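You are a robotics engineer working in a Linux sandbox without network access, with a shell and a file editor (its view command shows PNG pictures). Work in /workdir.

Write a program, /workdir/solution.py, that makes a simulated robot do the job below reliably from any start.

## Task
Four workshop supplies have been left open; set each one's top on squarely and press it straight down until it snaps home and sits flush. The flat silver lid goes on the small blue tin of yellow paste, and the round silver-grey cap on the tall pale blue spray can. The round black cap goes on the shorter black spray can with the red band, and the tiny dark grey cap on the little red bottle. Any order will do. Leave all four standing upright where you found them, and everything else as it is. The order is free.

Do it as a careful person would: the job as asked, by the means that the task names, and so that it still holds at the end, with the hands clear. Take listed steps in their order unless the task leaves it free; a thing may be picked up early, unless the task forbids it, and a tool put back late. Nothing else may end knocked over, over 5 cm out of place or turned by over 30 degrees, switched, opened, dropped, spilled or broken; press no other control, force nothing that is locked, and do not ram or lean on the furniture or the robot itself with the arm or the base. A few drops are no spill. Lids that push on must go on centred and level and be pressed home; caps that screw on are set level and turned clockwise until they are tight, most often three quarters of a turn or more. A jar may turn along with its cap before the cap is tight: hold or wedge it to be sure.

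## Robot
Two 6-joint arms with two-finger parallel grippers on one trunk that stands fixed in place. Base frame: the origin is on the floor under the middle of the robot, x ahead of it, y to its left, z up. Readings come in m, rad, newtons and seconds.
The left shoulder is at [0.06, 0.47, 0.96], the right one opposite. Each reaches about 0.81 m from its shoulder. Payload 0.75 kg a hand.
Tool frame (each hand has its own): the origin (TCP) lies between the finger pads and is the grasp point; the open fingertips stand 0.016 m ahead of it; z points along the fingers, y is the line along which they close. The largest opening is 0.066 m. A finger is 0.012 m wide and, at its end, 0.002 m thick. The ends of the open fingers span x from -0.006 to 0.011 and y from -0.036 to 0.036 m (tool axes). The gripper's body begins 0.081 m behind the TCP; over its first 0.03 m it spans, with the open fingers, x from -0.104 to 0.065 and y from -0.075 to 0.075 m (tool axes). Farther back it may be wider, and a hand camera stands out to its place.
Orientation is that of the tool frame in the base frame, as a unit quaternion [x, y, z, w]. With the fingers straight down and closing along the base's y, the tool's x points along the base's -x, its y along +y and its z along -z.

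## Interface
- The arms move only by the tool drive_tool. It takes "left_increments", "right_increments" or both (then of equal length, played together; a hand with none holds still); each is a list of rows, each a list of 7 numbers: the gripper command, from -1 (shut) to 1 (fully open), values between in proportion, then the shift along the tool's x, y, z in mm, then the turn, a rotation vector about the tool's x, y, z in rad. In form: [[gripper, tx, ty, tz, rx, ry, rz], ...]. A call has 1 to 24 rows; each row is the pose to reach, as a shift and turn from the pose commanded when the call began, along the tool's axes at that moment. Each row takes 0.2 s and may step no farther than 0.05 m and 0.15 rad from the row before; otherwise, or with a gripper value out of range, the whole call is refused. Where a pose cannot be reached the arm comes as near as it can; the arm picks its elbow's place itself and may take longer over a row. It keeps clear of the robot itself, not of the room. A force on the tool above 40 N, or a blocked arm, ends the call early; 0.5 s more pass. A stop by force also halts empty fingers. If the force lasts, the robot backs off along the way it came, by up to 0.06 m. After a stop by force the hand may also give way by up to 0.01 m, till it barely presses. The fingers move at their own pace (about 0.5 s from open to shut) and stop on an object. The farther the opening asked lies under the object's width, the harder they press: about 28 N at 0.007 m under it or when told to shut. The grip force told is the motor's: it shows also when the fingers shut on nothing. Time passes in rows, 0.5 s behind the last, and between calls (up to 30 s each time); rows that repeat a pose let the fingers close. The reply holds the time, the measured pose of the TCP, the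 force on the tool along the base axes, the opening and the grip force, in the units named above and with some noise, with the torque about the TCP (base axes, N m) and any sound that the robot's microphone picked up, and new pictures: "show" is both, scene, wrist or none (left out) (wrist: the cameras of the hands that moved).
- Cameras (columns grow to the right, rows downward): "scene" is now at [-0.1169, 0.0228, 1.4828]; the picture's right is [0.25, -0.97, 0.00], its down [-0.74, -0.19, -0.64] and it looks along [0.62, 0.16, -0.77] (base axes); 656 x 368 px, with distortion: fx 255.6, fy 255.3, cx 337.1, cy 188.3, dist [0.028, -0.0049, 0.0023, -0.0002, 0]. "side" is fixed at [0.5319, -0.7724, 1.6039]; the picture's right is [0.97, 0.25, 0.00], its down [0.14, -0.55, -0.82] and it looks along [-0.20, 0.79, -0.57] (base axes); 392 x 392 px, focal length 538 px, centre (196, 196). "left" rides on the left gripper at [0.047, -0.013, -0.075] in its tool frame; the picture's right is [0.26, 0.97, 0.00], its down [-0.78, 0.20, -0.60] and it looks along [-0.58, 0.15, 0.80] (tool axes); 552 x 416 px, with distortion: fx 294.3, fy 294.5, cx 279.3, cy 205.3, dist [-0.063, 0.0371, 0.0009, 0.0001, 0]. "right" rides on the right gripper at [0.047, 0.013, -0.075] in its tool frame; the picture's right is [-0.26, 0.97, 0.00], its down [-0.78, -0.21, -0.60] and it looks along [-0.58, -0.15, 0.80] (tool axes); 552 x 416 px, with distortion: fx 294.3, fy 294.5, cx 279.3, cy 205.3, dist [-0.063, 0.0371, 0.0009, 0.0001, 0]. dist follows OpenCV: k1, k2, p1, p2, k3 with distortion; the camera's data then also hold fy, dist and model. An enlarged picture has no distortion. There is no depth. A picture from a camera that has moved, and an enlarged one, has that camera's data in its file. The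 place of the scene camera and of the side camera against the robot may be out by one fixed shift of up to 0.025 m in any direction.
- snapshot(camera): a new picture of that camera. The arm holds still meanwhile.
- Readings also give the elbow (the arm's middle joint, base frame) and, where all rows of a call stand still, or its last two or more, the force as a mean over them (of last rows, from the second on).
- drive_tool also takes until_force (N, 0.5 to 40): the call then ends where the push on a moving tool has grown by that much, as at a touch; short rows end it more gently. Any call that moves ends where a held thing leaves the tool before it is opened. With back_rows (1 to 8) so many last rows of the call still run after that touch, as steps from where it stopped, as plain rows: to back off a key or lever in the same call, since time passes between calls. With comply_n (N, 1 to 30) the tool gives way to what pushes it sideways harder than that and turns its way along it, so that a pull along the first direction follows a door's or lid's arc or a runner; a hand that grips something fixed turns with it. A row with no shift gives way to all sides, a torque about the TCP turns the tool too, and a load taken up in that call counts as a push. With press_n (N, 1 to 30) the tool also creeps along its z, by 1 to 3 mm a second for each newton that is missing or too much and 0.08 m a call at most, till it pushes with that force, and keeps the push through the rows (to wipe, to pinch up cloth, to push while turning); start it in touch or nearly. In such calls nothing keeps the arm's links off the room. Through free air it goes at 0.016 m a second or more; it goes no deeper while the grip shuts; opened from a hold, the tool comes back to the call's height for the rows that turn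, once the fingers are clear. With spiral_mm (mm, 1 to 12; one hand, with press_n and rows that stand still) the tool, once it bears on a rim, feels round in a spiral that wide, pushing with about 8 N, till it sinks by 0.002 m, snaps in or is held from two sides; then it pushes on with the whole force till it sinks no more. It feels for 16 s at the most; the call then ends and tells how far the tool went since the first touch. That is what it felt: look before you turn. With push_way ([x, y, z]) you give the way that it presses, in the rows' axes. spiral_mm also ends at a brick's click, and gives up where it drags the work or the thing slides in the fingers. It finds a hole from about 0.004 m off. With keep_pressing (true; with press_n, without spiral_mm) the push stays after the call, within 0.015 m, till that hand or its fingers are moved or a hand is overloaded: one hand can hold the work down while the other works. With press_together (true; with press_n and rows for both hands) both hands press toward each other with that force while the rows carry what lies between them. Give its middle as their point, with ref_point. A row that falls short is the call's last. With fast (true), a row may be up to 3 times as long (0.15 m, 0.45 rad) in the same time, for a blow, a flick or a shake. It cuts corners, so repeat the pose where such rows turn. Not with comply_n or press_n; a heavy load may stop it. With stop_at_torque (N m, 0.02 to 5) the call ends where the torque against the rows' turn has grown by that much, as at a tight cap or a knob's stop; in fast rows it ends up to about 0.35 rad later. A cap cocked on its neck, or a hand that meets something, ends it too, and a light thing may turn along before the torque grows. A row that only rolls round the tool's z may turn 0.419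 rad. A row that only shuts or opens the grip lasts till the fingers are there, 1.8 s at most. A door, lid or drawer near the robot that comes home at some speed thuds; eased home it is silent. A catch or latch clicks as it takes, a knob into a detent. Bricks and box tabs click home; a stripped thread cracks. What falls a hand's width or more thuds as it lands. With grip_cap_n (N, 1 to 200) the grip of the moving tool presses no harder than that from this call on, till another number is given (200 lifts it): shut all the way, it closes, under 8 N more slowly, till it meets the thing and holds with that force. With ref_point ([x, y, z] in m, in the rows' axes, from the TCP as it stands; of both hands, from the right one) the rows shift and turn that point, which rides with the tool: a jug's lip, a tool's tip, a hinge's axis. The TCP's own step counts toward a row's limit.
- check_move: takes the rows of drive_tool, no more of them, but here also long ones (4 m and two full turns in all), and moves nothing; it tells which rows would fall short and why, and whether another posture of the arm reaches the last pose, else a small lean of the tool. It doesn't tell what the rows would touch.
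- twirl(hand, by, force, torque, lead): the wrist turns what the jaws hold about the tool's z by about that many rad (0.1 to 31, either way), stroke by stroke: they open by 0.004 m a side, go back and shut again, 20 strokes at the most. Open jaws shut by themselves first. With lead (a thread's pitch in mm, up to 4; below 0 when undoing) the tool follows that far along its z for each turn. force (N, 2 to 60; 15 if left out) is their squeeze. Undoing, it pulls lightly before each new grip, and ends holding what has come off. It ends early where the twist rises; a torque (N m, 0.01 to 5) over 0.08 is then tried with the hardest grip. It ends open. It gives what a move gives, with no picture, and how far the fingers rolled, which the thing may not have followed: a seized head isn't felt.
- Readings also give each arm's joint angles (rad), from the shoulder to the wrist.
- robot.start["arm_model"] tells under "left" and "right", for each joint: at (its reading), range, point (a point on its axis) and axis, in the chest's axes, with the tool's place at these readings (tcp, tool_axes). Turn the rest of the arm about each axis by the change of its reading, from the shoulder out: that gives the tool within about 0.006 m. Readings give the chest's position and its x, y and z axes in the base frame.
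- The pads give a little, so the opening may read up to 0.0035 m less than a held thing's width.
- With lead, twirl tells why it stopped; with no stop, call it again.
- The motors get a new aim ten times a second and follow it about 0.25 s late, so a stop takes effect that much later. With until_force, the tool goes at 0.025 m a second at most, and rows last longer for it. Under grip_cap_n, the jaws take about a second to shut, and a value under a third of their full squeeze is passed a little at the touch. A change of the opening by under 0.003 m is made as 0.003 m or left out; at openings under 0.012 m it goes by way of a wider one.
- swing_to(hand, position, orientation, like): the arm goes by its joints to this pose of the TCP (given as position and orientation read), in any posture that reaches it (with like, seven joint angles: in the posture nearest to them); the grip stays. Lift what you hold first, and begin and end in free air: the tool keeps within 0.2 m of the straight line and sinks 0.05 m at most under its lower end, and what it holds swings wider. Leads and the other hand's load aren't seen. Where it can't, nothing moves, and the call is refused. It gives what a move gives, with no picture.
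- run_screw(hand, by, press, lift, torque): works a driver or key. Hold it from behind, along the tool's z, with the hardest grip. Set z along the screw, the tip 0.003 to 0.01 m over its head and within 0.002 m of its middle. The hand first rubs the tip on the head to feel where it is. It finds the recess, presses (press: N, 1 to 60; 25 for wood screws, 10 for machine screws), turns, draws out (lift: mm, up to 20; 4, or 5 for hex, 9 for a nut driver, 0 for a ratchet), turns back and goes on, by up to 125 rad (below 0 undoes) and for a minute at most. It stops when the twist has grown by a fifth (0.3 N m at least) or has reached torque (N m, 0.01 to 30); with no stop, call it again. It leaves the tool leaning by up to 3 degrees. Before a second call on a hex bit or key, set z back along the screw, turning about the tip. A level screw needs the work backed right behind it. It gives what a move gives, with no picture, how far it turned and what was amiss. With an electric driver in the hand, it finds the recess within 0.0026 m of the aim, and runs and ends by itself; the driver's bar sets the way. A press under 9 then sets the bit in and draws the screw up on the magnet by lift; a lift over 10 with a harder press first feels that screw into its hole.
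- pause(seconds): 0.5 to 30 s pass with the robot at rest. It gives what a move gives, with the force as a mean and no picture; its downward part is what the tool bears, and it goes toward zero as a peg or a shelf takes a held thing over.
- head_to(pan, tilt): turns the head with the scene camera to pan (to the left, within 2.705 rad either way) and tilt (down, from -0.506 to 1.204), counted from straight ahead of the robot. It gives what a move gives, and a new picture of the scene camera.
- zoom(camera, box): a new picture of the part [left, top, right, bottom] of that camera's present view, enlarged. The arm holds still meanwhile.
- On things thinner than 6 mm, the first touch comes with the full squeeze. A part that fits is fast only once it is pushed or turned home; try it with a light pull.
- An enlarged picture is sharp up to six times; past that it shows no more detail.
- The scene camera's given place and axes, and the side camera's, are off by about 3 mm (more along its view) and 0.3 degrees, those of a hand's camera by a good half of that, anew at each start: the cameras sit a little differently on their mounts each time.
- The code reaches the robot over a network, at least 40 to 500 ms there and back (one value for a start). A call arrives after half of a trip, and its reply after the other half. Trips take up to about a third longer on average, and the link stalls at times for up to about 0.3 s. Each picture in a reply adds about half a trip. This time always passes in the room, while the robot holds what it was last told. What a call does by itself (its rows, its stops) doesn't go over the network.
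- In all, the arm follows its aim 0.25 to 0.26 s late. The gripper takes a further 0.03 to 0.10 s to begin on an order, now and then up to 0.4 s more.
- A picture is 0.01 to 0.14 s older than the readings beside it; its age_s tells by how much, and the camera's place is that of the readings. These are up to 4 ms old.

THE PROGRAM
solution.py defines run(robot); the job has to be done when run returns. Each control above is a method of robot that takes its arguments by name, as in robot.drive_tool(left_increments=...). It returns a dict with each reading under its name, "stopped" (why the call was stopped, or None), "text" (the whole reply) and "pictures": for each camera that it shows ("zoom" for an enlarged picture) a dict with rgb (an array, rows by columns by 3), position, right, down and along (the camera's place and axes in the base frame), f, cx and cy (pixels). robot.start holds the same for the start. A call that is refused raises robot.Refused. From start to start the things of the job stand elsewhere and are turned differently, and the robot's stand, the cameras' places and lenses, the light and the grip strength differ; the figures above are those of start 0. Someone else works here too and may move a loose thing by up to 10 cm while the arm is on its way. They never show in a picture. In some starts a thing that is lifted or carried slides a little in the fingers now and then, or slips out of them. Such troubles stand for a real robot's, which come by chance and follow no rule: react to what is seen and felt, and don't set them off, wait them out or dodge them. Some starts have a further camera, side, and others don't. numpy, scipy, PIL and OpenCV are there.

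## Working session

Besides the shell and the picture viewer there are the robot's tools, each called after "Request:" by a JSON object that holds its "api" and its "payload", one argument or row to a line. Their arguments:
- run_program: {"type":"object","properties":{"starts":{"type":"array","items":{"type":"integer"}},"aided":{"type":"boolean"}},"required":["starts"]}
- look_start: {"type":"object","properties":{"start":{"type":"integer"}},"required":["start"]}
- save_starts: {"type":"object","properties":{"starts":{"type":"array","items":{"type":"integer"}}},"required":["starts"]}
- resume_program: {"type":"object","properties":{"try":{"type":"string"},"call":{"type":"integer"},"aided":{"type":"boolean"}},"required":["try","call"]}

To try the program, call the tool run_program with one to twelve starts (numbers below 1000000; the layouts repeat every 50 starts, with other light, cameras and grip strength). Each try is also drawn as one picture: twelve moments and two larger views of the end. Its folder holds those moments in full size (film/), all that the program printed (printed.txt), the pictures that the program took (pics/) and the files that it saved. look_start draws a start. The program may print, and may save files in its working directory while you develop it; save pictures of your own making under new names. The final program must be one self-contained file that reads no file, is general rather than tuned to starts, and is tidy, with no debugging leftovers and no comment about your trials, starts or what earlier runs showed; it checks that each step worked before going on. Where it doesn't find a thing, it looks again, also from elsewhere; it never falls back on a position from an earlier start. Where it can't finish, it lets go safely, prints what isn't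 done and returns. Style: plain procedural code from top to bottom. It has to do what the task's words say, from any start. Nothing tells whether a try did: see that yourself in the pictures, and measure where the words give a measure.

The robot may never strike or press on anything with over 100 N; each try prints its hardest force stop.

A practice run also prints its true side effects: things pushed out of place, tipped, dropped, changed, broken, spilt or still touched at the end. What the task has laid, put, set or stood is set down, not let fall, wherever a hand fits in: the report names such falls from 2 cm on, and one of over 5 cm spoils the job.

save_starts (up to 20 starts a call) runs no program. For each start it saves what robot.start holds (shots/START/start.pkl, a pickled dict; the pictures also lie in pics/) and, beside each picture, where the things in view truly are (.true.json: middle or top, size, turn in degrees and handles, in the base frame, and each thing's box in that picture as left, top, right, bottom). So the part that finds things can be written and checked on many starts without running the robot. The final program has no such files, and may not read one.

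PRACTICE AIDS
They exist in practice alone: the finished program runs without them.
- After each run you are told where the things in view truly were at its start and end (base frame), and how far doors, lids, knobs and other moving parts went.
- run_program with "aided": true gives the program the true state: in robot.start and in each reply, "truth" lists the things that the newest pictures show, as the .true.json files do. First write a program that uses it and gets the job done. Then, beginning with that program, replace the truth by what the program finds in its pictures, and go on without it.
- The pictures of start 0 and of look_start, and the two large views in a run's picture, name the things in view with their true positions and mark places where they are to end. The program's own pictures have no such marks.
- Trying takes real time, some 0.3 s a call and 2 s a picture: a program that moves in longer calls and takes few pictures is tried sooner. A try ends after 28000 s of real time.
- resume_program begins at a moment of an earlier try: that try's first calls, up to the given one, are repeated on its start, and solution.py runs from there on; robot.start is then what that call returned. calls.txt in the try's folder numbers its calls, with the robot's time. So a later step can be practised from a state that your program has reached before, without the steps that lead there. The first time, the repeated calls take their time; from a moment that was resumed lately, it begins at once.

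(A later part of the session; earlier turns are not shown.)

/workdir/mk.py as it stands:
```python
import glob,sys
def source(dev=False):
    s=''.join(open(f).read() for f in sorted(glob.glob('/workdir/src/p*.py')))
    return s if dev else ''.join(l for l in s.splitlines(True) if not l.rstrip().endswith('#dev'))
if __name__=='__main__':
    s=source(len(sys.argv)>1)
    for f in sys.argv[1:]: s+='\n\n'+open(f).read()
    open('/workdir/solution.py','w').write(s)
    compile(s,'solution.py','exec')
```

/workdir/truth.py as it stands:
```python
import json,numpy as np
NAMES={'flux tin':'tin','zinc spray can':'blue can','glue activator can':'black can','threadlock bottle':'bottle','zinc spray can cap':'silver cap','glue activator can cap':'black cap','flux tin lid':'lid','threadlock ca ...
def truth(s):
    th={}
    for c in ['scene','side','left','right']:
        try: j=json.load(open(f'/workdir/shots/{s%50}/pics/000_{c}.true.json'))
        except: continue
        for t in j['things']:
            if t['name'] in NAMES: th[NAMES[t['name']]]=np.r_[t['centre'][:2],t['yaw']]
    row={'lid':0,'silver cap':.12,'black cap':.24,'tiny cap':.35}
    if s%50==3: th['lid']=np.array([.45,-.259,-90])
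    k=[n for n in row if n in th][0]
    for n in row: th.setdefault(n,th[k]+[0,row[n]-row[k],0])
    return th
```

```bash
cd /workdir && cat src/p2_calib.py; grep -n "is_bare\|job.survey\|bench_front" src/*.py | grep -v p2_calib | cut -c1-170
```

```text
# ---------------------------------------------------------------- calibration
# One Kalman state holds the scene camera's error (6 numbers) and, for each arm, its joints'
# offsets (6), its sag (3), its camera's seat (6) and a rest that drifts as the arm travels (6).
# It is measured by matching the bench's grain in a hand's picture with the survey picture.

SCENE_SPREAD = [15 * MM] * 3 + [0.35 * DEG] * 3
ARM_SPREAD = ([0.008] * 3 + [0.04] * 3 + [0.001, 0.002, 0.01] + [2 * MM] * 3 + [0.25 * DEG] * 3
              + [2 * MM, 2 * MM, 4 * MM] + [0.1 * DEG] * 3)
DRIFT = np.array([0.4 * MM] * 3 + [0.06 * DEG] * 3)  # for each root of a radian travelled


def bent(arm, errors, q):
    """The angles that the links truly have at these readings."""
    sag = np.zeros(6)
    sag[[1, 2, 4]] = errors[6:9]
    return q + errors[:6] + sag * (weight_torques(arm, q) - (0, 6.0, 3.5, 0, 0, 0))


def tool_error(arm, errors, q):
    """The true tool frame in the axes of the one that is read."""
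    return inv(forward(arm, q)) @ nudged(forward(arm, bent(arm, errors, q)), errors[15:])


def joints_for(job, arm, tools):
    """The joint readings at which the tool truly has these frames, of any leading shape."""
    errors, tools = job.errors[arm.errors], np.array(tools)
    tools[..., :3, 3] -= errors[15:18]
    tools[..., :3, :3] = turn(-errors[18:]) @ tools[..., :3, :3]
    q = inverse(arm, tools, 0.15)
    return 2 * q - bent(arm, errors, q)


def true_tool(job, arm):
    return arm.read @ tool_error(arm, job.errors[arm.errors], arm.q)


def true_camera(job, picture, errors=None):
    errors = job.errors if errors is None else errors
    arm = picture["arm"]
    if arm is None:
        return nudged(given_camera(picture), errors[:6])
    return picture_tool(picture, errors) @ nudged(np.eye(4), errors[arm.errors][9:15]) @ arm.mount


def picture_tool(picture, errors):
    arm = picture["arm"]
    return picture["read"] @ tool_error(arm, errors[arm.errors], picture["q"])


def log_grey(picture):
    return np.log(picture["rgb"].astype(np.float32).mean(2) + 5)


def grain(grey, valid, blur):
    weight = valid.astype(np.float32)
    fine, coarse = (cv2.GaussianBlur(grey * weight, (0, 0), s) / (cv2.GaussianBlur(weight, (0, 0), s) + 1e-6)
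                    for s in (blur, 5 * blur))
    return np.tanh((fine - coarse) / 0.04) * weight


def match_patches(expected, valid, seen, half, search):
    """Where patches of the expected picture lie in the one seen, and how sharply in each direction."""
    seen = cv2.copyMakeBorder(seen, search, search, search, search, cv2.BORDER_CONSTANT, value=0)
    found = []
    for v in range(half, expected.shape[0] - half, half + 2):
        for u in range(half, expected.shape[1] - half, half + 2):
            patch = np.s_[v - half:v + half + 1, u - half:u + half + 1]
            if valid[patch].mean() < 0.85:
                continue
            window = seen[v - half:v + half + 1 + 2 * search, u - half:u + half + 1 + 2 * search]
            scores = cv2.matchTemplate(window, expected[patch], cv2.TM_CCOEFF_NORMED)
            _, best, _, (i, j) = cv2.minMaxLoc(scores)
            if best < 0.45 or min(i, j) == 0 or max(i, j) == 2 * search:
                continue
            near = scores[j - 1:j + 2, i - 1:i + 2].astype(float)
            skew = (near[0, 2] + near[2, 0] - near[0, 0] - near[2, 2]) / 4
            curve = np.array([[2 * best - near[1, 0] - near[1, 2], skew], [skew, 2 * best - near[0, 1] - near[2, 1]]])
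            sharp, ways = np.linalg.eigh(curve)
            if sharp[0] > 1e-4:
                rest = np.linalg.solve(curve, [near[1, 2] - near[1, 0], near[2, 1] - near[0, 1]]) / 2
                there = np.array([u + i - search, v + j - search]) + np.clip(rest, -1, 1)
                found.append(((u, v), there, (ways * np.sqrt(sharp / sharp[1])).T))
    return [np.array(column) for column in zip(*found)]


def robust_update(misses, slope, spread, tolerance):
    """Kalman step for pixel misses among which many are wrong: (change, new spread, number that agree)."""
    random, trust = np.random.default_rng(0), inv(spread)
    change, support = None, -1
    for _ in range(250):
        few = random.choice(len(misses), 3, replace=False)
        rows = slope[few].reshape(6, -1)
        guess = spread @ rows.T @ np.linalg.solve(rows @ spread @ rows.T + np.eye(6) * tolerance ** 2, misses[few].ravel())
        score = np.exp(-0.5 * np.sum((misses - slope @ guess) ** 2, 1) / tolerance ** 2).sum() - 0.1 * guess @ trust @ guess
        if change is None or score > support:
            change, support = guess, score
    rows = slope.reshape(2 * len(misses), -1)
    for _ in range(10):
        left = np.sum((misses - slope @ change) ** 2, 1) / tolerance ** 2
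        weighted = rows.T * np.repeat(1 / (1 + left) ** 2, 2) / tolerance ** 2
        after = inv(trust + weighted @ rows)
        change = after @ weighted @ misses.ravel()
    return change, after, int(np.sum(left < 2))


def calibrate(job, picture):
    """Refine the calibration by one picture of a hand's camera; False if it shows too little bench."""
    arm, survey = picture["arm"], job.survey
    drifting = arm.errors[15:]
    job.spread[drifting, drifting] += DRIFT ** 2 * np.abs(picture["q"] - arm.calibrated_at).sum()
    arm.calibrated_at = picture["q"]
    lines, grey, errors = sight_lines(picture), log_grey(picture), job.errors
    for blur, half, search, tolerance in ((1.6, 22, 50, 4.0), (1.1, 16, 8, 1.5), (1.0, 16, 3, 0.8)):
        camera, scene = true_camera(job, picture, errors), true_camera(job, survey, errors)
        spots = on_bench(camera, lines)
        there = project(survey, scene, spots)
        valid = ((sample(survey["bare"], there) > 0.99) & in_picture(survey, there)
                 & (norm(spots - camera[:3, 3], axis=-1) < 5 * (camera[2, 3] - BENCH)))
        matches = match_patches(grain(sample(survey["grey"], there), valid, blur), valid,
                                grain(grey, np.ones_like(valid), blur), half, search)
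        if not matches or len(matches[0]) < 12:
            return False
        pixels, seen, sharpness = matches
        scene_lines = (spots[pixels[:, 1], pixels[:, 0]] - scene[:3, 3]) @ scene[:3, :3]

        def expected(change):
            marks = on_bench(true_camera(job, survey, errors + change), scene_lines)
            return np.einsum("nij,nj->ni", sharpness, project(picture, true_camera(job, picture, errors + change), marks) - seen)

        slope = slopes(expected, len(errors))
        misses = slope @ (errors - job.errors) - expected(0 * errors)
        change, spread, agreeing = robust_update(misses, slope, job.spread, tolerance)
        errors = job.errors + change
    if agreeing < max(15, 0.5 * len(misses)):
        return False
    before, after = true_camera(job, survey), true_camera(job, survey, errors)
    for thing in job.things.values():
        if thing.frame is not None:
            foot = np.r_[thing.frame[:2, 3], BENCH]
            thing.frame = shifted(thing.frame, on_bench(after, placed(inv(before), foot)) - foot)
    job.errors, job.spread = errors, (spread + spread.T) / 2
    return True


# ---------------------------------------------------------------- the survey picture

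def stitched(tiles):
    """Enlarged pictures of one view, joined into one."""
    focus = tiles[0]["f"]
    low = np.min([-np.array([t["cx"], t["cy"]]) / t["f"] for t in tiles], 0) * focus
    high = np.max([(np.array(t["rgb"].shape[1::-1]) - 1 - (t["cx"], t["cy"])) / t["f"] for t in tiles], 0) * focus
    size = tuple((high - low).astype(int))
    total, weight = np.zeros(size[::-1] + (3,), np.float32), np.zeros(size[::-1], np.float32)
    for tile in tiles:
        scale = focus / tile["f"]
        warp = np.array([[scale, 0, -low[0] - scale * tile["cx"]], [0, scale, -low[1] - scale * tile["cy"]]])
        ramps = [np.clip(np.minimum(np.arange(n), np.arange(n)[::-1]) - 2, 0, 30) for n in tile["rgb"].shape[:2]]
        share = cv2.warpAffine(np.outer(*ramps).astype(np.float32), warp, size)
        total += share[..., None] * cv2.warpAffine(tile["rgb"].astype(np.float32), warp, size, flags=cv2.INTER_CUBIC)
        weight += share
    covered = weight > 0
    total[covered] /= weight[covered, None]
    total[~covered] = np.median(total[covered][::50], 0)
    return dict(tiles[0], rgb=np.clip(total + 0.5, 0, 255).astype(np.uint8), covered=covered, cx=-low[0], cy=-low[1])


def bench_colour(job, picture):
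    """The bench's colour in a picture: the median over the part of it where the work stands."""
    spots = np.stack(np.meshgrid(np.arange(0.4, 0.7, 0.004), np.arange(-0.45, 0.45, 0.004), [BENCH]), -1).reshape(-1, 3)
    pixels = project(picture, true_camera(job, picture), spots)
    pixels = pixels[in_picture(picture, pixels)].astype(int)
    colours = picture["rgb"][pixels[:, 1], pixels[:, 0]] if len(pixels) > 30 else picture["rgb"].reshape(-1, 3)
    return np.median(colours, 0).astype(np.float32) + 5


def mark_bare_bench(job, survey):
    """Note which pixels of the survey show the bench top itself."""
    colour = np.log((cv2.medianBlur(survey["rgb"], 9).astype(np.float32) + 5) / bench_colour(job, survey))
    plain = (np.abs(colour.mean(2)) < 0.42) & (np.ptp(colour, axis=2) < 0.2) & survey["covered"]
    _, labels, sizes, _ = cv2.connectedComponentsWithStats(cv2.erode(plain.astype(np.uint8), np.ones((7, 7))))
    survey["bare"] = (labels == 1 + np.argmax(sizes[1:, cv2.CC_STAT_AREA])).astype(np.float32)
    survey["grey"] = log_grey(survey)


def is_bare(job, places):
    """How far the survey shows bare bench at these x and y (0 to 1)."""
    feet = np.c_[places, np.full(len(places), BENCH)]
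    return sample(job.survey["bare"], project(job.survey, true_camera(job, job.survey), feet)[None])[0]


def bench_front(job):
    ys = np.linspace(-0.4, 0.4, 81)
    return next((x for x in np.arange(0.3, 0.5, 0.005) if is_bare(job, np.c_[np.full_like(ys, x), ys]).mean() > 0.5), 0.3)
src/p6_plan.py:173:    best, front = SimpleNamespace(cost=np.inf), bench_front(job)
src/p6_plan.py:183:            cost += 5 * (1 - is_bare(job, placed(end, top.skin)[:, :2]).mean())
src/p6_plan.py:211:    for place in itertools.product(np.arange(bench_front(job) + 0.045, 0.58, 0.025), np.arange(*WORK_AREA[:, 1], 0.03)):
src/p6_plan.py:212:        if (is_bare(job, place + ring(0, 1, 1, 1)[:, :2] * np.tile([0.015, 0.035], 16)[:, None]).mean() > 0.9
src/p6_plan.py:244:    end_room, end_tips, front = clearance(job, arm, ends, opening, load=load), links(arm, ends)[3], bench_front(job)
src/p8_main.py:16:        frame, score = search(job, picture, thing, np.maximum(low, (bench_front(job) - 5 * MM, -1)), high, level, *tilts)
src/p8_main.py:170:    job.survey = take_survey(job)
src/p8_main.py:171:    mark_bare_bench(job, job.survey)
```

```bash
cd /workdir && cat src/p5_motion.py; cat src/p4_find.py
```

```text
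# ---------------------------------------------------------------- moving the arms

FULL_GAP = 0.066
TRAIL = np.array([0.002, 0.0, 0.005, 0.0025, 0.003, 0.0015])  # rad by which friction holds each joint back
SHOULDER_TRAIL = 0.0055  # the same for a rising shoulder, for each N m that it bears
SLACK = np.array([0, 1.0, 0, 0, 0, 0])  # the ways at which the command lies on the joints
REVERSING_COST = np.array([2.0, 4.0, 2.0, 1.0, 1.0, 1.0])


class Trouble(Exception):
    """A step did not work."""


def listen(job, reply):
    """A snap means that the top in work has gone home."""
    if job.top and "snap" in (reply.get("heard") or ""):
        job.top.done = True
    if reply.get("heard") or reply.get("stopped"): log('   EVENT', reply.get("time_s"), reply.get("heard"), reply.get("stopped"))  #dev
    return reply


def note(job, reply):
    """Take in the readings of a reply."""
    for arm in job.arms.values():
        arm.read = pose(Rotation.from_quat(reply[arm.name + "_orientation"]).as_matrix(), reply[arm.name + "_position"])
        arm.q = inverse(arm, arm.read)
        arm.gap = reply[arm.name + "_finger_gap"]
        arm.force = np.array(reply.get(arm.name + "_mean force", reply[arm.name + "_force"]))
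    job.reply = reply  #dev
    return listen(job, reply)


def trail(arm, q, way):
    """How far the command lies from joints that last moved the given way."""
    lead = TRAIL * way
    lead[1] = SHOULDER_TRAIL * weight_torques(arm, q)[1] * (way[1] - 1) / 2
    return lead


def play(job, arm, aims, **options):
    """Send commanded joint angles as rows; returns the last reply, or raises Trouble where the robot stops them."""
    for first in range(0, len(aims), 24):
        batch = aims[first:first + 24]
        steps = inv(forward(arm, arm.aim)) @ np.array([forward(arm, aim) for aim in batch])
        rows = np.c_[np.full(len(batch), 2 * arm.opening / FULL_GAP - 1), steps[:, :3, 3] / MM, turn_vector(steps[:, :3, :3])]
        reply = note(job, job.robot.drive_tool(**{arm.name + "_increments": rows.tolist()}, **options))
        arm.aim = batch[-1]
        if reply["stopped"]:
            arm.aim, arm.way = arm.q, SLACK
            raise Trouble("the %s arm was stopped: %s" % (arm.name, reply["stopped"]))
    return reply


def spaced(arm, first, last, pace):
    """Rows from one command to another, none longer than pace (m) or turning too fast."""
    _, _, axes, tips = links(arm, np.linspace(first, last, 21))
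    turns = norm(turn_vector(axes[1:] @ np.swapaxes(axes[:-1], 1, 2)), axis=1)
    count = 20 * max(norm(np.diff(tips, axis=0), axis=1).max() / pace, turns.max() / 0.1)
    return list(np.linspace(first, last, int(max(count, np.abs(last - first).max() / 0.15)) + 2)[1:])


def travel(job, arm, path, pace=0.025):
    """Move through joint angles, taking up each joint's friction first where it turns round."""
    aims, q = [arm.aim], arm.q
    for goal in path:
        way = np.where(np.abs(goal - q) > 1e-6, np.sign(goal - q), arm.way)
        if np.any(way != arm.way):
            aims += spaced(arm, aims[-1], aims[-1] + trail(arm, q, way) - trail(arm, q, arm.way), 0.04)
        aims += spaced(arm, aims[-1], aims[-1] + goal - q + trail(arm, goal, way) - trail(arm, q, way), pace)
        q, arm.way = goal, way
    play(job, arm, aims[1:] + aims[-1:])


def set_fingers(job, arm, opening, force=200):
    arm.opening = min(opening, FULL_GAP)
    play(job, arm, [arm.aim] * 8, grip_cap_n=force)


def correction(job, arm, tool, tolerance):
    """The joint changes worth making toward a tool frame; friction makes small ones unsure, so few are used."""
    goal = joints_for(job, arm, tool)
    weighted = jacobian(arm, goal) / tolerance[:, None]
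    miss, best, least = weighted @ (goal - arm.q), None, np.inf
    for used in itertools.product((False, True), repeat=6):
        used, change = np.array(used), np.zeros(6)
        change[used] = np.linalg.lstsq(weighted[:, used], miss, rcond=None)[0]
        cost = (np.sum((weighted @ change - miss) ** 2) + np.sum((change - goal + arm.q) ** 2) / 0.03 ** 2
                + np.where(change * arm.way < 0, REVERSING_COST, 0.5) @ used)
        if cost < least:
            best, least = change, cost
    return best


def settle(job, arm, tool, tolerance, tries=8):
    """Bring the tool to a frame close by, to within about the tolerance on each of the six axes."""
    for _ in range(tries):
        change = correction(job, arm, tool, tolerance)
        if not change.any():
            break
        q0, w0, l0 = arm.q, arm.way, arm.aim - arm.q  #dev
        travel(job, arm, [arm.q + change], 0.006)
        MOVES.write(' '.join('%.5f' % x for x in np.r_[arm.name == 'left', q0, w0, l0, change, arm.q - q0, arm.aim - arm.q]) + '\n'); MOVES.flush()  #dev


def hand_frame(place, heading, pitch, roll=0.0):
    """A tool frame whose fingers lean from straight down by pitch toward heading, with the camera behind."""
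    return pose(turn(UP * heading) @ turn((0, np.pi - pitch, 0)) @ turn((roll, 0, 0)), place)


def parked(arm):
    return inverse(arm, hand_frame((0.28, arm.shoulder[1], 1.2), 0, 0))


# ---------------------------------------------------------------- taking pictures

SURVEY_FOCUS = 1400.0  # px
# Places, headings, pitches and rolls from which the left hand looks at the bench, well above the cans.
VIEWS = ((0.40, 0.36, 1.17, -0.9, -0.1, 0.0), (0.48, 0.42, 1.17, -0.1, 0.1, 0.4), (0.32, 0.38, 1.16, -0.2, -0.1, -0.4),
         (0.46, 0.30, 1.18, -1.5, 0.6, 0.0), (0.36, 0.10, 1.18, -0.3, 0.5, 0.0))


def tagged(picture, arm):
    """The picture with its centre counted from the middle of the first pixel, and the state of its arm."""
    state = dict(q=arm.q, read=arm.read, gap=arm.gap) if arm else {}
    return dict(picture, cx=picture["cx"] - 0.5, cy=picture["cy"] - 0.5, arm=arm, **state)


def enlarged(job, picture, middle, factor):
    size = np.array(picture["rgb"].shape[1::-1])
    half = size / factor / 2
    middle = np.clip(middle, half, size - half)
    box = np.round(np.r_[middle - half, middle + half]).astype(int).tolist()
    camera = picture["arm"].name if picture["arm"] else "scene"
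    return tagged(listen(job, job.robot.zoom(camera=camera, box=box))["pictures"]["zoom"], picture["arm"])


def take_survey(job):
    """One sharp picture of the whole work area from the head."""
    picture = tagged(note(job, job.robot.head_to(pan=0.0, tilt=0.75))["pictures"]["scene"], None)
    camera = given_camera(picture)
    return stitched([enlarged(job, picture, project(picture, camera, placed(camera, np.array([u, v, 1]))), SURVEY_FOCUS / picture["f"])
                     for v in (0.09, -0.16) for u in (-0.66, -0.22, 0.22, 0.66)])


def hand_picture(job, arm):
    """A new picture from a hand's camera, which also refines the calibration."""
    picture = tagged(play(job, arm, [arm.aim], show="wrist")["pictures"][arm.name], arm)
    picture["calibrated"] = calibrate(job, picture)
    return picture


def viewpoints(arm):
    side = np.sign(arm.shoulder[1])
    return [inverse(arm, hand_frame((x, side * y, z), side * heading, pitch, side * roll)) for x, y, z, heading, pitch, roll in VIEWS]


def calibrate_arm(job, arm):
    """Show the bench to a hand's camera in several postures; the arm is ready for work if it is recognised."""
    good = 0
    for q in viewpoints(arm):
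        travel(job, arm, [q])
        picture = hand_picture(job, arm)
        seat_camera(job, picture)
        good += picture["calibrated"]
    log('  calibrated', good)  #dev
    travel(job, arm, [parked(arm)])
    arm.ready = good >= 2


def fit_edges(picture, camera, parts, blockers, moved, spread, change, reaches):
    """Improve the change for which the parts, in the frame moved(change), have their edges on the picture's.

    The spread tells how large each number of the change may be. Returns the share of the edges
    that agree and the change."""
    trust = 1 / np.square(spread)
    for reach in reaches:
        points, normals = outline(picture, camera, parts, moved(change), blockers, 300)
        if len(points) < 25:
            return 0.0, change

        def pixels(more):
            return project(picture, camera, placed(moved(change + more), points))

        offsets, clear = nearest_edges(picture, pixels(0), normals, reach)
        slope, step = slopes(lambda more: np.sum(pixels(more) * normals, 1), len(spread)), 0 * change
        for width in reach * np.array([2, 1, 0.7, 0.6, 0.6]):
            weighted = slope.T * clear / (1 + ((offsets - slope @ step) / width) ** 2) ** 2 / 20
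            step = np.linalg.solve(weighted @ slope + np.diag(trust), weighted @ offsets - trust * change)
        change = change + step
    return np.mean(clear * np.exp(-0.5 * ((offsets - slope @ step) / 1.2) ** 2)), change


def fit(job, picture, thing, moved, spread, reaches=(8, 5, 3, 2, 1.5, 1.5)):
    """Fit a thing to a picture. From close by, print tells more than a shiny rim, whose bright part shifts with the light."""
    camera, blockers, frame = true_camera(job, picture), blockers_of(job, picture, thing), moved(0 * spread)
    support, change = fit_edges(picture, camera, parts_at(thing, frame), blockers, moved, spread, 0 * spread, reaches)
    if thing.prints and pixels_per_metre(job, picture, frame[:3, 3]) > 3000:
        starts = [0 * spread] + [change + np.r_[shift, 0 * spread[3:]] for shift in grid(1 * MM, 1 * MM, (1, 1, 0))]
        fits = [fit_edges(picture, camera, [part], blockers, moved, spread, start, (4, 2.5, 1.5, 1.5))
                for part in thing.prints for start in starts]
        job.fits = support, change, fits  #dev
        support, change = max(fits + [(0.75 * support, change)], key=lambda found: found[0])
    return change, support


def resting(thing, frame, level):
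    """The frame at the height at which the thing's lowest point lies at a level over the bench."""
    return shifted(frame, UP * (BENCH + level + thing.skin[:, 2].min() - placed(frame, thing.skin)[:, 2].min()))


def fit_standing(job, picture, thing, frame, spread):
    """Fit a thing that stands level or, if the frame leans, rests with one edge on the bench: (frame, support)."""
    def moved(change):
        return resting(thing, nudged(frame, change), change[2]) if leans(frame) else nudged(frame, change)

    spread = np.r_[spread[:3], spread[3:5] + 8 * DEG * leans(frame), spread[5] if thing.yaws > 1 else 1e-5]
    change, support = fit(job, picture, thing, moved, spread)
    return moved(change), support


def pixels_per_metre(job, picture, place):
    return picture["f"] / norm(place - true_camera(job, picture)[:3, 3])


def scan(job, picture, thing, frame, shifts, blockers):
    """How well the thing's outline matches the picture at each shift from the frame."""
    camera = true_camera(job, picture)
    points, normals = outline(picture, camera, parts_at(thing, frame), frame, blockers, 100)
    if len(points) < 20:
        return np.zeros(len(shifts))
    edges = edge_map(picture, int(np.clip(pixels_per_metre(job, picture, frame[:3, 3]) * 0.8 * MM, 2, 6)))
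    pixels = project(picture, camera, placed(frame, points) + shifts[:, None])
    return np.clip(edge_strength(edges, pixels, normals), -0.5, 2).mean(1)


def grid(reach, step, axes):
    """Shifts of up to reach along the axes that are marked with 1."""
    return np.stack(np.meshgrid(*[np.arange(-reach * used, reach * used + step / 2, step) for used in axes]), -1).reshape(-1, 3)


def seat_camera(job, picture):
    """Refine where a hand's camera sits against the fingers, from their own outline."""
    seat, tool = picture["arm"].errors[9:12], picture_tool(picture, job.errors)
    parts = [finger(side, FINGER[:2], picture["gap"] / MM) for side in (-1, 1)]
    for part in parts:
        at_tip = part.edges[..., 2].max(1) > 0
        part.edges, part.sides, part.sharp = part.edges[at_tip], part.sides[at_tip], False
    fingers, shifts = SimpleNamespace(name="fingers", parts=parts, lifted=parts, prints=()), grid(7.5 * MM, 0.75 * MM, (1, 1, 1))
    rough = shifts[np.argmax(scan(job, picture, fingers, tool, shifts @ tool[:3, :3].T, []))]
    change, support = fit(job, picture, fingers, lambda change: tool @ pose(np.eye(3), rough + change), np.full(3, 2 * MM))
    job.dbg = rough + change, support  #dev
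    if support > 0.65:
        gain = job.spread[:, seat] @ inv(job.spread[np.ix_(seat, seat)] + np.eye(3) * (0.6 * MM) ** 2)
        job.errors, job.spread = job.errors - gain @ (rough + change), job.spread - gain @ job.spread[seat]


def likeness(job, picture, thing, points, shade):
    """How far the picture has the thing's own colour, darkened by shade, at these points (0 to 1)."""
    if "tints" not in picture:
        picture["tints"] = np.log((cv2.blur(picture["rgb"], (7, 7)).astype(np.float32) + 5) / bench_colour(job, picture))
    pixels = project(picture, true_camera(job, picture), points)
    red, green, blue = sample(picture["tints"], pixels[None])[0].T + shade
    return in_picture(picture, pixels) * np.clip(0.5 + np.min(thing.tint(red, green, blue), 0) / 0.3, 0, 1)


def swelling(thing, swell):
    """The map that stretches a thing between the fingers and along its axis, as a squeeze does to a thin cap."""
    return pose(np.diag(1 + np.r_[0, swell]), -UP * swell[1] * thing.height / 2)


def blockers_of(job, picture, thing):
    """The parts that may stand between the camera and the thing, each with its frame."""
    parts = [(part, other.frame @ swelling(other, other.swell)) for other in job.things.values()
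             if other is not thing and other.frame is not None for part in other.cover or parts_at(other, other.frame)]
    if picture["arm"] and thing.name != "fingers":
        tool = picture_tool(picture, job.errors)
        parts += [(FINGERS[side], shifted(tool, tool[:3, 1] * side * picture["gap"] / 2)) for side in (-1, 1)]
    return parts


STANDING_SPREAD = np.array([10 * MM, 10 * MM, 1 * MM, 0.1 * DEG, 0.1 * DEG, 10 * DEG])
LEANINGS = [turn(angle * DEG * way) for angle in (17, 33) for way in ring(0, 1, 1, 1)[::4] @ turn(UP * np.pi / 32)]


def search(job, picture, thing, low, high, level, tilts=(np.eye(3),)):
    """The best place for the thing, resting at a level over the bench, within a rectangle: (frame, score from 0 to 1)."""
    blockers, found, cell, shade = blockers_of(job, picture, thing), [], 50 * MM, 0.45 * (len(tilts) > 1)
    turns = [resting(thing, pose(turn(UP * yaw) @ tilt, (0, 0, 0)), level) for yaw in np.arange(thing.yaws) * np.pi / thing.yaws for tilt in tilts]
    for x, y in itertools.product(np.arange(low[0], high[0], cell), np.arange(low[1], high[1], cell)):
        spots = np.stack(np.meshgrid(np.arange(x, min(x + cell, high[0]), 1.5 * MM),
                                     np.arange(y, min(y + cell, high[1]), 1.5 * MM), 0), -1).reshape(-1, 3)
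        spots = spots[np.mean([likeness(job, picture, thing, spots + turns[0][:3, 3] + point, shade) for point in thing.swatch[::7]], 0) > 0.4]
        if len(spots):
            middle = spots.mean(0)
            scores = np.array([scan(job, picture, thing, shifted(frame, middle), spots - middle, blockers) for frame in turns])
            for way in np.argsort(-scores.max(1))[:len(tilts) // 2 + 1]:
                found.append((scores[way].max(), shifted(turns[way], spots[scores[way].argmax()])))
    best, camera = (None, 0.0), true_camera(job, picture)
    for _, frame in sorted(found, key=lambda entry: -entry[0])[:7 + len(tilts)]:
        frame, score = fit_standing(job, picture, thing, frame, STANDING_SPREAD)
        visible, whole = (len(outline(picture, camera, parts_at(thing, frame), frame, before, 100)[0]) for before in (blockers, []))
        score *= np.sqrt(visible / max(whole, 40)) * likeness(job, picture, thing, placed(frame, thing.swatch), shade).mean()
        score -= 0.15 * sum(norm(frame[:3, 3] - place) < 10 * MM for place in thing.disproved)
        if score > best[1]:
            best = frame, score
    return best


def describe_things():
    """The four supplies and their tops, large ones first; lengths in mm.

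    A thing's bulk lists how far it stands out from a core rectangle, and up to what height.
    A tint lists what is positive where a picture has the thing's colour, from the logarithms
    of red, green and blue against the bench's."""
    def thing(name, parts, bulk, yaws, least_score, swatch_height, tint, lifted=None, cover=None, prints=(), core=(0, 0)):
        size = np.vstack([part.points for part in parts]).max(0)
        swatch = np.vstack([ring(swatch_height * MM, 1, 1, 1)[::2] * (*share * size[:2], 1) for share in (0.8, 0.5)])
        skin = np.linspace(*(cover or lifted or parts)[0].edges.transpose(1, 0, 2), 5).reshape(-1, 3)
        return name, SimpleNamespace(
            name=name, parts=parts, lifted=lifted or parts, cover=cover, prints=prints, skin=skin[::len(skin) // 60 | 1],
            bulk=np.array(bulk) * MM, core=np.array(core) * MM, radius=(norm(core) + bulk[0][0]) * MM, height=bulk[-1][1] * MM,
            yaws=yaws, least_score=least_score, swatch=swatch, tint=tint,
            frame=None, level=0.0, swell=np.zeros(2), seen=False, searches=0, doubted=None, disproved=[], carried=False)

    def button(top):
        return lathe((7.3, top - 11.3), (7.3, top - 1), (6.3, top))

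    things = dict([
        thing("blue can", [lathe((32, 0), (32, 153.4)), lathe((32, 153.4), (32, 156), (25.6, 166), (16.2, 174)),
                           lathe((16.2, 174), (16.2, 177)), button(192)], [(32, 163), (20, 177), (8, 192)],
              1, 0.47, 120, lambda r, g, b: (g - 0.35, b - r + 0.25)),
        thing("black can", [lathe((24.8, 0), (24.8, 123.8), (20.9, 125.9)), lathe((20.9, 125.9), (15.9, 144)), button(159)],
              [(25, 126), (19, 144), (8, 159)], 1, 0.46, 90, lambda r, g, b: (0.45 - np.minimum(r, g),)),
        thing("tin", [plate(56, 32, 16.85, 16.9)], [(5, 17)], 30, 0.8, 17, lambda r, g, b: (g - 0.4, g - b - 0.25), core=(28, 16)),
        thing("bottle", [rounded_box(22, 16, 0, 40.2, 5), lathe((3.55, 40.2), (1.3, 50))], [(12, 40), (4, 50)],
              10, 0.57, 36, lambda r, g, b: (r - 0.3, r - g - 0.1)),
        thing("silver cap", [lathe((25, 0), (25, 35), (22, 38))], [(25, 38)], 1, 0.52, 38, lambda r, g, b: (g - 0.2,),
              [lathe((25, -5.25), (25, 35), (22, 38))]),
        thing("black cap", [lathe((23, 0), (23, 35), (20.1, 38))], [(23, 38)], 1, 0.52, 38, lambda r, g, b: (0.25 - g,),
              [lathe((23, -4.55), (23, 35), (20.1, 38))]),
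        thing("lid", [plate(64.8, 40.8, 4.3, 4.35)], [(5, 5)], 30, 0.78, 5, lambda r, g, b: (g - 0.35, 0.4 - np.abs(r - b)),
              cover=[plate(67, 43, -0.5, 5)], prints=[lettering(way, 5) for way in (1, -1)], core=(29, 17)),
        thing("tiny cap", [lathe((8, 0), (7, 14))], [(8, 14)],
              1, 0.6, 14, lambda r, g, b: (0.75 - g, g + 0.15, 0.4 - np.abs(r - b)))])
    for name, base, seat, shoulder, width, hover, tip_height, pitch, soft in (
            ("lid", "tin", 17.5, 0, 42, 16, 1.1, 15, False), ("tiny cap", "bottle", 40, 40.2, 15.6, 15, 5.5, 15, False),
            ("black cap", "black can", 139, 125, 46, 10, 18, 30, True), ("silver cap", "blue can", 172, 167, 50, 10, 18, 30, True)):
        vars(things[name]).update(base=things[base], seat=seat * MM, shoulder=shoulder * MM, width=width * MM, hover=hover * MM,
                                  tip_height=tip_height * MM, pitch=pitch * DEG, soft=soft, done=False, pushed=False, tries=0, failures=0)
    return things
```

```bash
cd /workdir && cp -r src src_035 && cat ed.py && OMP_NUM_THREADS=1 python t18.py > v/t18_before.txt; grep -c "M(" v/t18_before.txt; cut -c1-230 v/t18_before.txt
```

```text
def edit(f,*pairs):
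    f='/workdir/src/'+f if '/' not in f and f[0]=='p' and f[1].isdigit() else f
    s=open(f).read()
    for a,b in pairs:
        if isinstance(a,tuple):
            i=s.index(a[0]); j=s.index(a[1],i) if a[1] else len(s); s=s[:i]+b+s[j:]
        else:
            assert a in s,(f,a); s=s.replace(a,b)
    open(f,'w').write(s)
1
 0 |r  0 p 39 r  0 h  90 c 0.6 0.0 |l  0 p 15 r  0 h -30 c 0.0 0.0 |l  0 p 30 r  0 h -40 c 0.0 0.0 |l  0 p 54 r  0 h  30 c 0.4 0.5 0.6
 1 |r  0 p 18 r  0 h  90 c 0.0 0.0 |l  0 p 15 r  0 h -25 c 0.0 0.0 |l  0 p 48 r  0 h  30 c 0.3 0.3 |l  0 p 48 r  0 h  20 c 0.3 0.4 0.6
 2 |r  0 p 36 r  0 h  90 c 0.4 0.0 |l  0 p 15 r  0 h -10 c 2.7 1.7 |l  0 p 30 r  0 h -25 c 0.0 0.0 |l  0 p 42 r  0 h  50 c 0.1 0.2 0.9
 3 |r  0 p 27 r  0 h  90 c 0.1 0.1 |l  0 p 18 r  0 h  25 c 0.0 0.0 |l  0 p 45 r  0 h  -5 c 0.2 0.3 |r  0 p 51 r  0 h -45 c 0.3 0.4 0.7
 4 |r  0 p 15 r  0 h -90 c 0.0 0.0 |l  0 p 15 r  0 h -35 c 0.0 0.0 |l  0 p 54 r  0 h-120 c 0.4 0.5 |r  0 p 57 r  0 h -20 c 0.7 0.7 0.8
 5 |l-24 p 33 r  0 h -90 c 4.6 M(575 180 -85)l  0 p 30 r  0 h -85 c 0.2 ROLL-15 0.0 |l  0 p 15 r  0 h -20 c 0.0 0.0 |l  0 p 33 r  0 h  70 c 0.0 0.0 |r  0 p 45 r  0 h  50 c 0.2 0.3 2.1
 6 |r  0 p 15 r  0 h  90 c 0.0 0.0 |l  0 p 18 r  0 h-110 c 0.1 0.0 |l  0 p 30 r  0 h  60 c 0.0 0.0 |l  0 p 51 r  0 h  25 c 0.3 0.4 0.7
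 7 |r  0 p 27 r  0 h  90 c 0.6 0.0 |l  0 p 33 r  0 h -45 c 0.2 0.2 |r  0 p 60 r  0 h -15 c 4.9 1.7 |r  0 p 48 r  0 h -45 c 0.2 0.3 1.1
 8 |r  0 p 21 r  0 h  90 c 0.1 0.0 |l  0 p 15 r  0 h -20 c 0.0 0.0 |l  0 p 39 r  0 h-135 c 0.1 0.1 |l  0 p 57 r  0 h  40 c 0.6 0.7 0.7
 9 |r  0 p 24 r  0 h -90 c 6.6 0.5 |l  0 p 18 r  0 h -40 c 0.0 0.0 |l  0 p 36 r  0 h  25 c 0.1 0.1 |r  0 p 30 r  0 h  50 c 0.0 0.0 1.3
10 |l  0 p 24 r  0 h -90 c 0.3 0.0 |l  0 p 15 r  0 h -60 c 0.0 0.0 |l  0 p 30 r  0 h 100 c 0.0 0.0 |l  0 p 48 r  0 h  15 c 0.3 0.3 0.6
11 |r  0 p 45 r  0 h  90 c 1.4 0.0 |l  0 p 15 r  0 h -40 c 0.0 0.0 |l  0 p 42 r  0 h  30 c 0.1 0.2 |l  0 p 60 r  0 h-110 c 1.4 1.0 0.8
12 |r  0 p 15 r  0 h -90 c 0.0 0.0 |l  0 p 15 r  0 h -45 c 0.0 0.0 |l  0 p 42 r  0 h-125 c 0.1 0.2 |r  0 p 45 r  0 h -40 c 0.2 0.3 0.7
13 |r  0 p 15 r  0 h -90 c 0.0 0.0 |l  0 p 15 r  0 h -35 c 0.0 0.0 |l  0 p 48 r  0 h  30 c 0.3 0.3 |r  0 p 57 r  0 h -20 c 1.0 0.9 0.7
14 |r  0 p 27 r  0 h  90 c 0.1 0.1 |l  0 p 15 r  0 h -35 c 0.0 0.0 |l  0 p 54 r  0 h-125 c 0.4 0.5 |r  0 p 57 r  0 h -15 c 0.8 0.8 0.8
15 |r  0 p  9 r  0 h  90 c 0.0 0.0 |l  0 p 30 r  0 h  50 c 0.2 0.0 |l  0 p 30 r  0 h  60 c 0.0 0.0 |l  0 p 60 r  0 h  25 c 1.2 0.9 0.8
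16 |r  0 p 15 r  0 h  90 c 0.0 0.0 |l  0 p 15 r  0 h  15 c 0.0 0.0 |l  0 p 30 r  0 h 100 c 0.0 0.0 |l  0 p 54 r  0 h  35 c 0.4 0.5 0.7
17 |r  0 p 39 r  0 h  90 c 3.3 ROLL-7 0.1 |l  0 p 18 r  0 h -35 c 0.0 0.0 |l  0 p 48 r  0 h  25 c 0.3 0.3 |r  0 p 60 r  0 h -20 c 2.1 1.1 1.3
18 |r  0 p 24 r  0 h  90 c 0.9 0.0 |l  0 p 36 r  0 h-160 c 0.4 0.4 |l  0 p 42 r  0 h-125 c 0.1 0.2 |l  0 p 60 r  0 h  30 c 1.2 0.9 0.9
19 |r  0 p 15 r  0 h -90 c 0.0 0.0 |l  0 p 18 r  0 h -40 c 0.0 0.0 |l  0 p 48 r  0 h  30 c 0.2 0.3 |r  0 p 57 r  0 h -30 c 0.5 0.6 0.8
20 |r-12 p 45 r  0 h  90 c 3.6 0.6 |l  0 p 15 r  0 h -40 c 0.0 0.0 |l  0 p 57 r  0 h-115 c 0.6 0.7 |r  0 p 69 r  0 h  -5 c 5.4 1.8 1.4
21 |r  0 p 24 r  0 h  90 c 0.1 0.0 |l  0 p 15 r  0 h -25 c 0.0 0.0 |l  0 p 30 r  0 h -40 c 0.0 0.0 |l  0 p 36 r  0 h  40 c 0.0 0.1 0.6
22 |r  0 p 21 r  0 h  90 c 3.6 ROLL-11 0.0 |l  0 p 15 r  0 h -35 c 0.0 0.0 |l  0 p 42 r  0 h  35 c 0.1 0.2 |r  0 p 60 r  0 h 115 c 2.4 1.2 1.3
23 |r  0 p 15 r  0 h -90 c 0.0 0.0 |l  0 p 15 r  0 h -50 c 0.0 0.0 |r  0 p 51 r  0 h -25 c 2.8 1.5 |r  0 p 33 r  0 h -55 c 0.0 0.1 0.8
24 |r  0 p 21 r  0 h  90 c 0.0 0.0 |l  0 p 42 r  0 h-120 c 0.5 0.5 |l  0 p 51 r  0 h-105 c 0.3 0.4 |r  0 p 66 r  0 h  95 c 4.9 1.6 0.9
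25 |r  0 p 18 r  0 h  90 c 0.0 0.0 |l  0 p 15 r  0 h -30 c 0.0 0.0 |l  0 p 39 r  0 h-130 c 0.1 0.1 |l  0 p 63 r  0 h  15 c 4.3 1.4 0.8
26 |r  0 p 21 r  0 h -90 c 0.0 0.0 |l  0 p 15 r  0 h -40 c 0.0 0.0 |l  0 p 33 r  0 h -50 c 0.0 0.1 |r  0 p 51 r  0 h -25 c 0.3 0.4 0.6
27 |r  0 p 21 r  0 h  90 c 0.0 0.0 |l  0 p 15 r  0 h -35 c 0.0 0.0 |l  0 p 39 r  0 h  25 c 0.1 0.1 |l  0 p 57 r  0 h  -5 c 0.8 0.8 0.6
28 |r  0 p 33 r  0 h -90 c 1.3 0.0 |l  0 p 27 r  0 h -90 c 0.4 0.0 |l  0 p 39 r  0 h   5 c 0.2 0.1 |r  0 p 57 r  0 h -35 c 1.1 0.9 0.8
29 |r  0 p 15 r  0 h  90 c 0.1 0.0 |l  0 p 24 r  0 h -80 c 0.1 0.0 |l  0 p 39 r  0 h -35 c 0.1 0.1 |r  0 p 45 r  0 h -50 c 0.2 0.3 0.7
```

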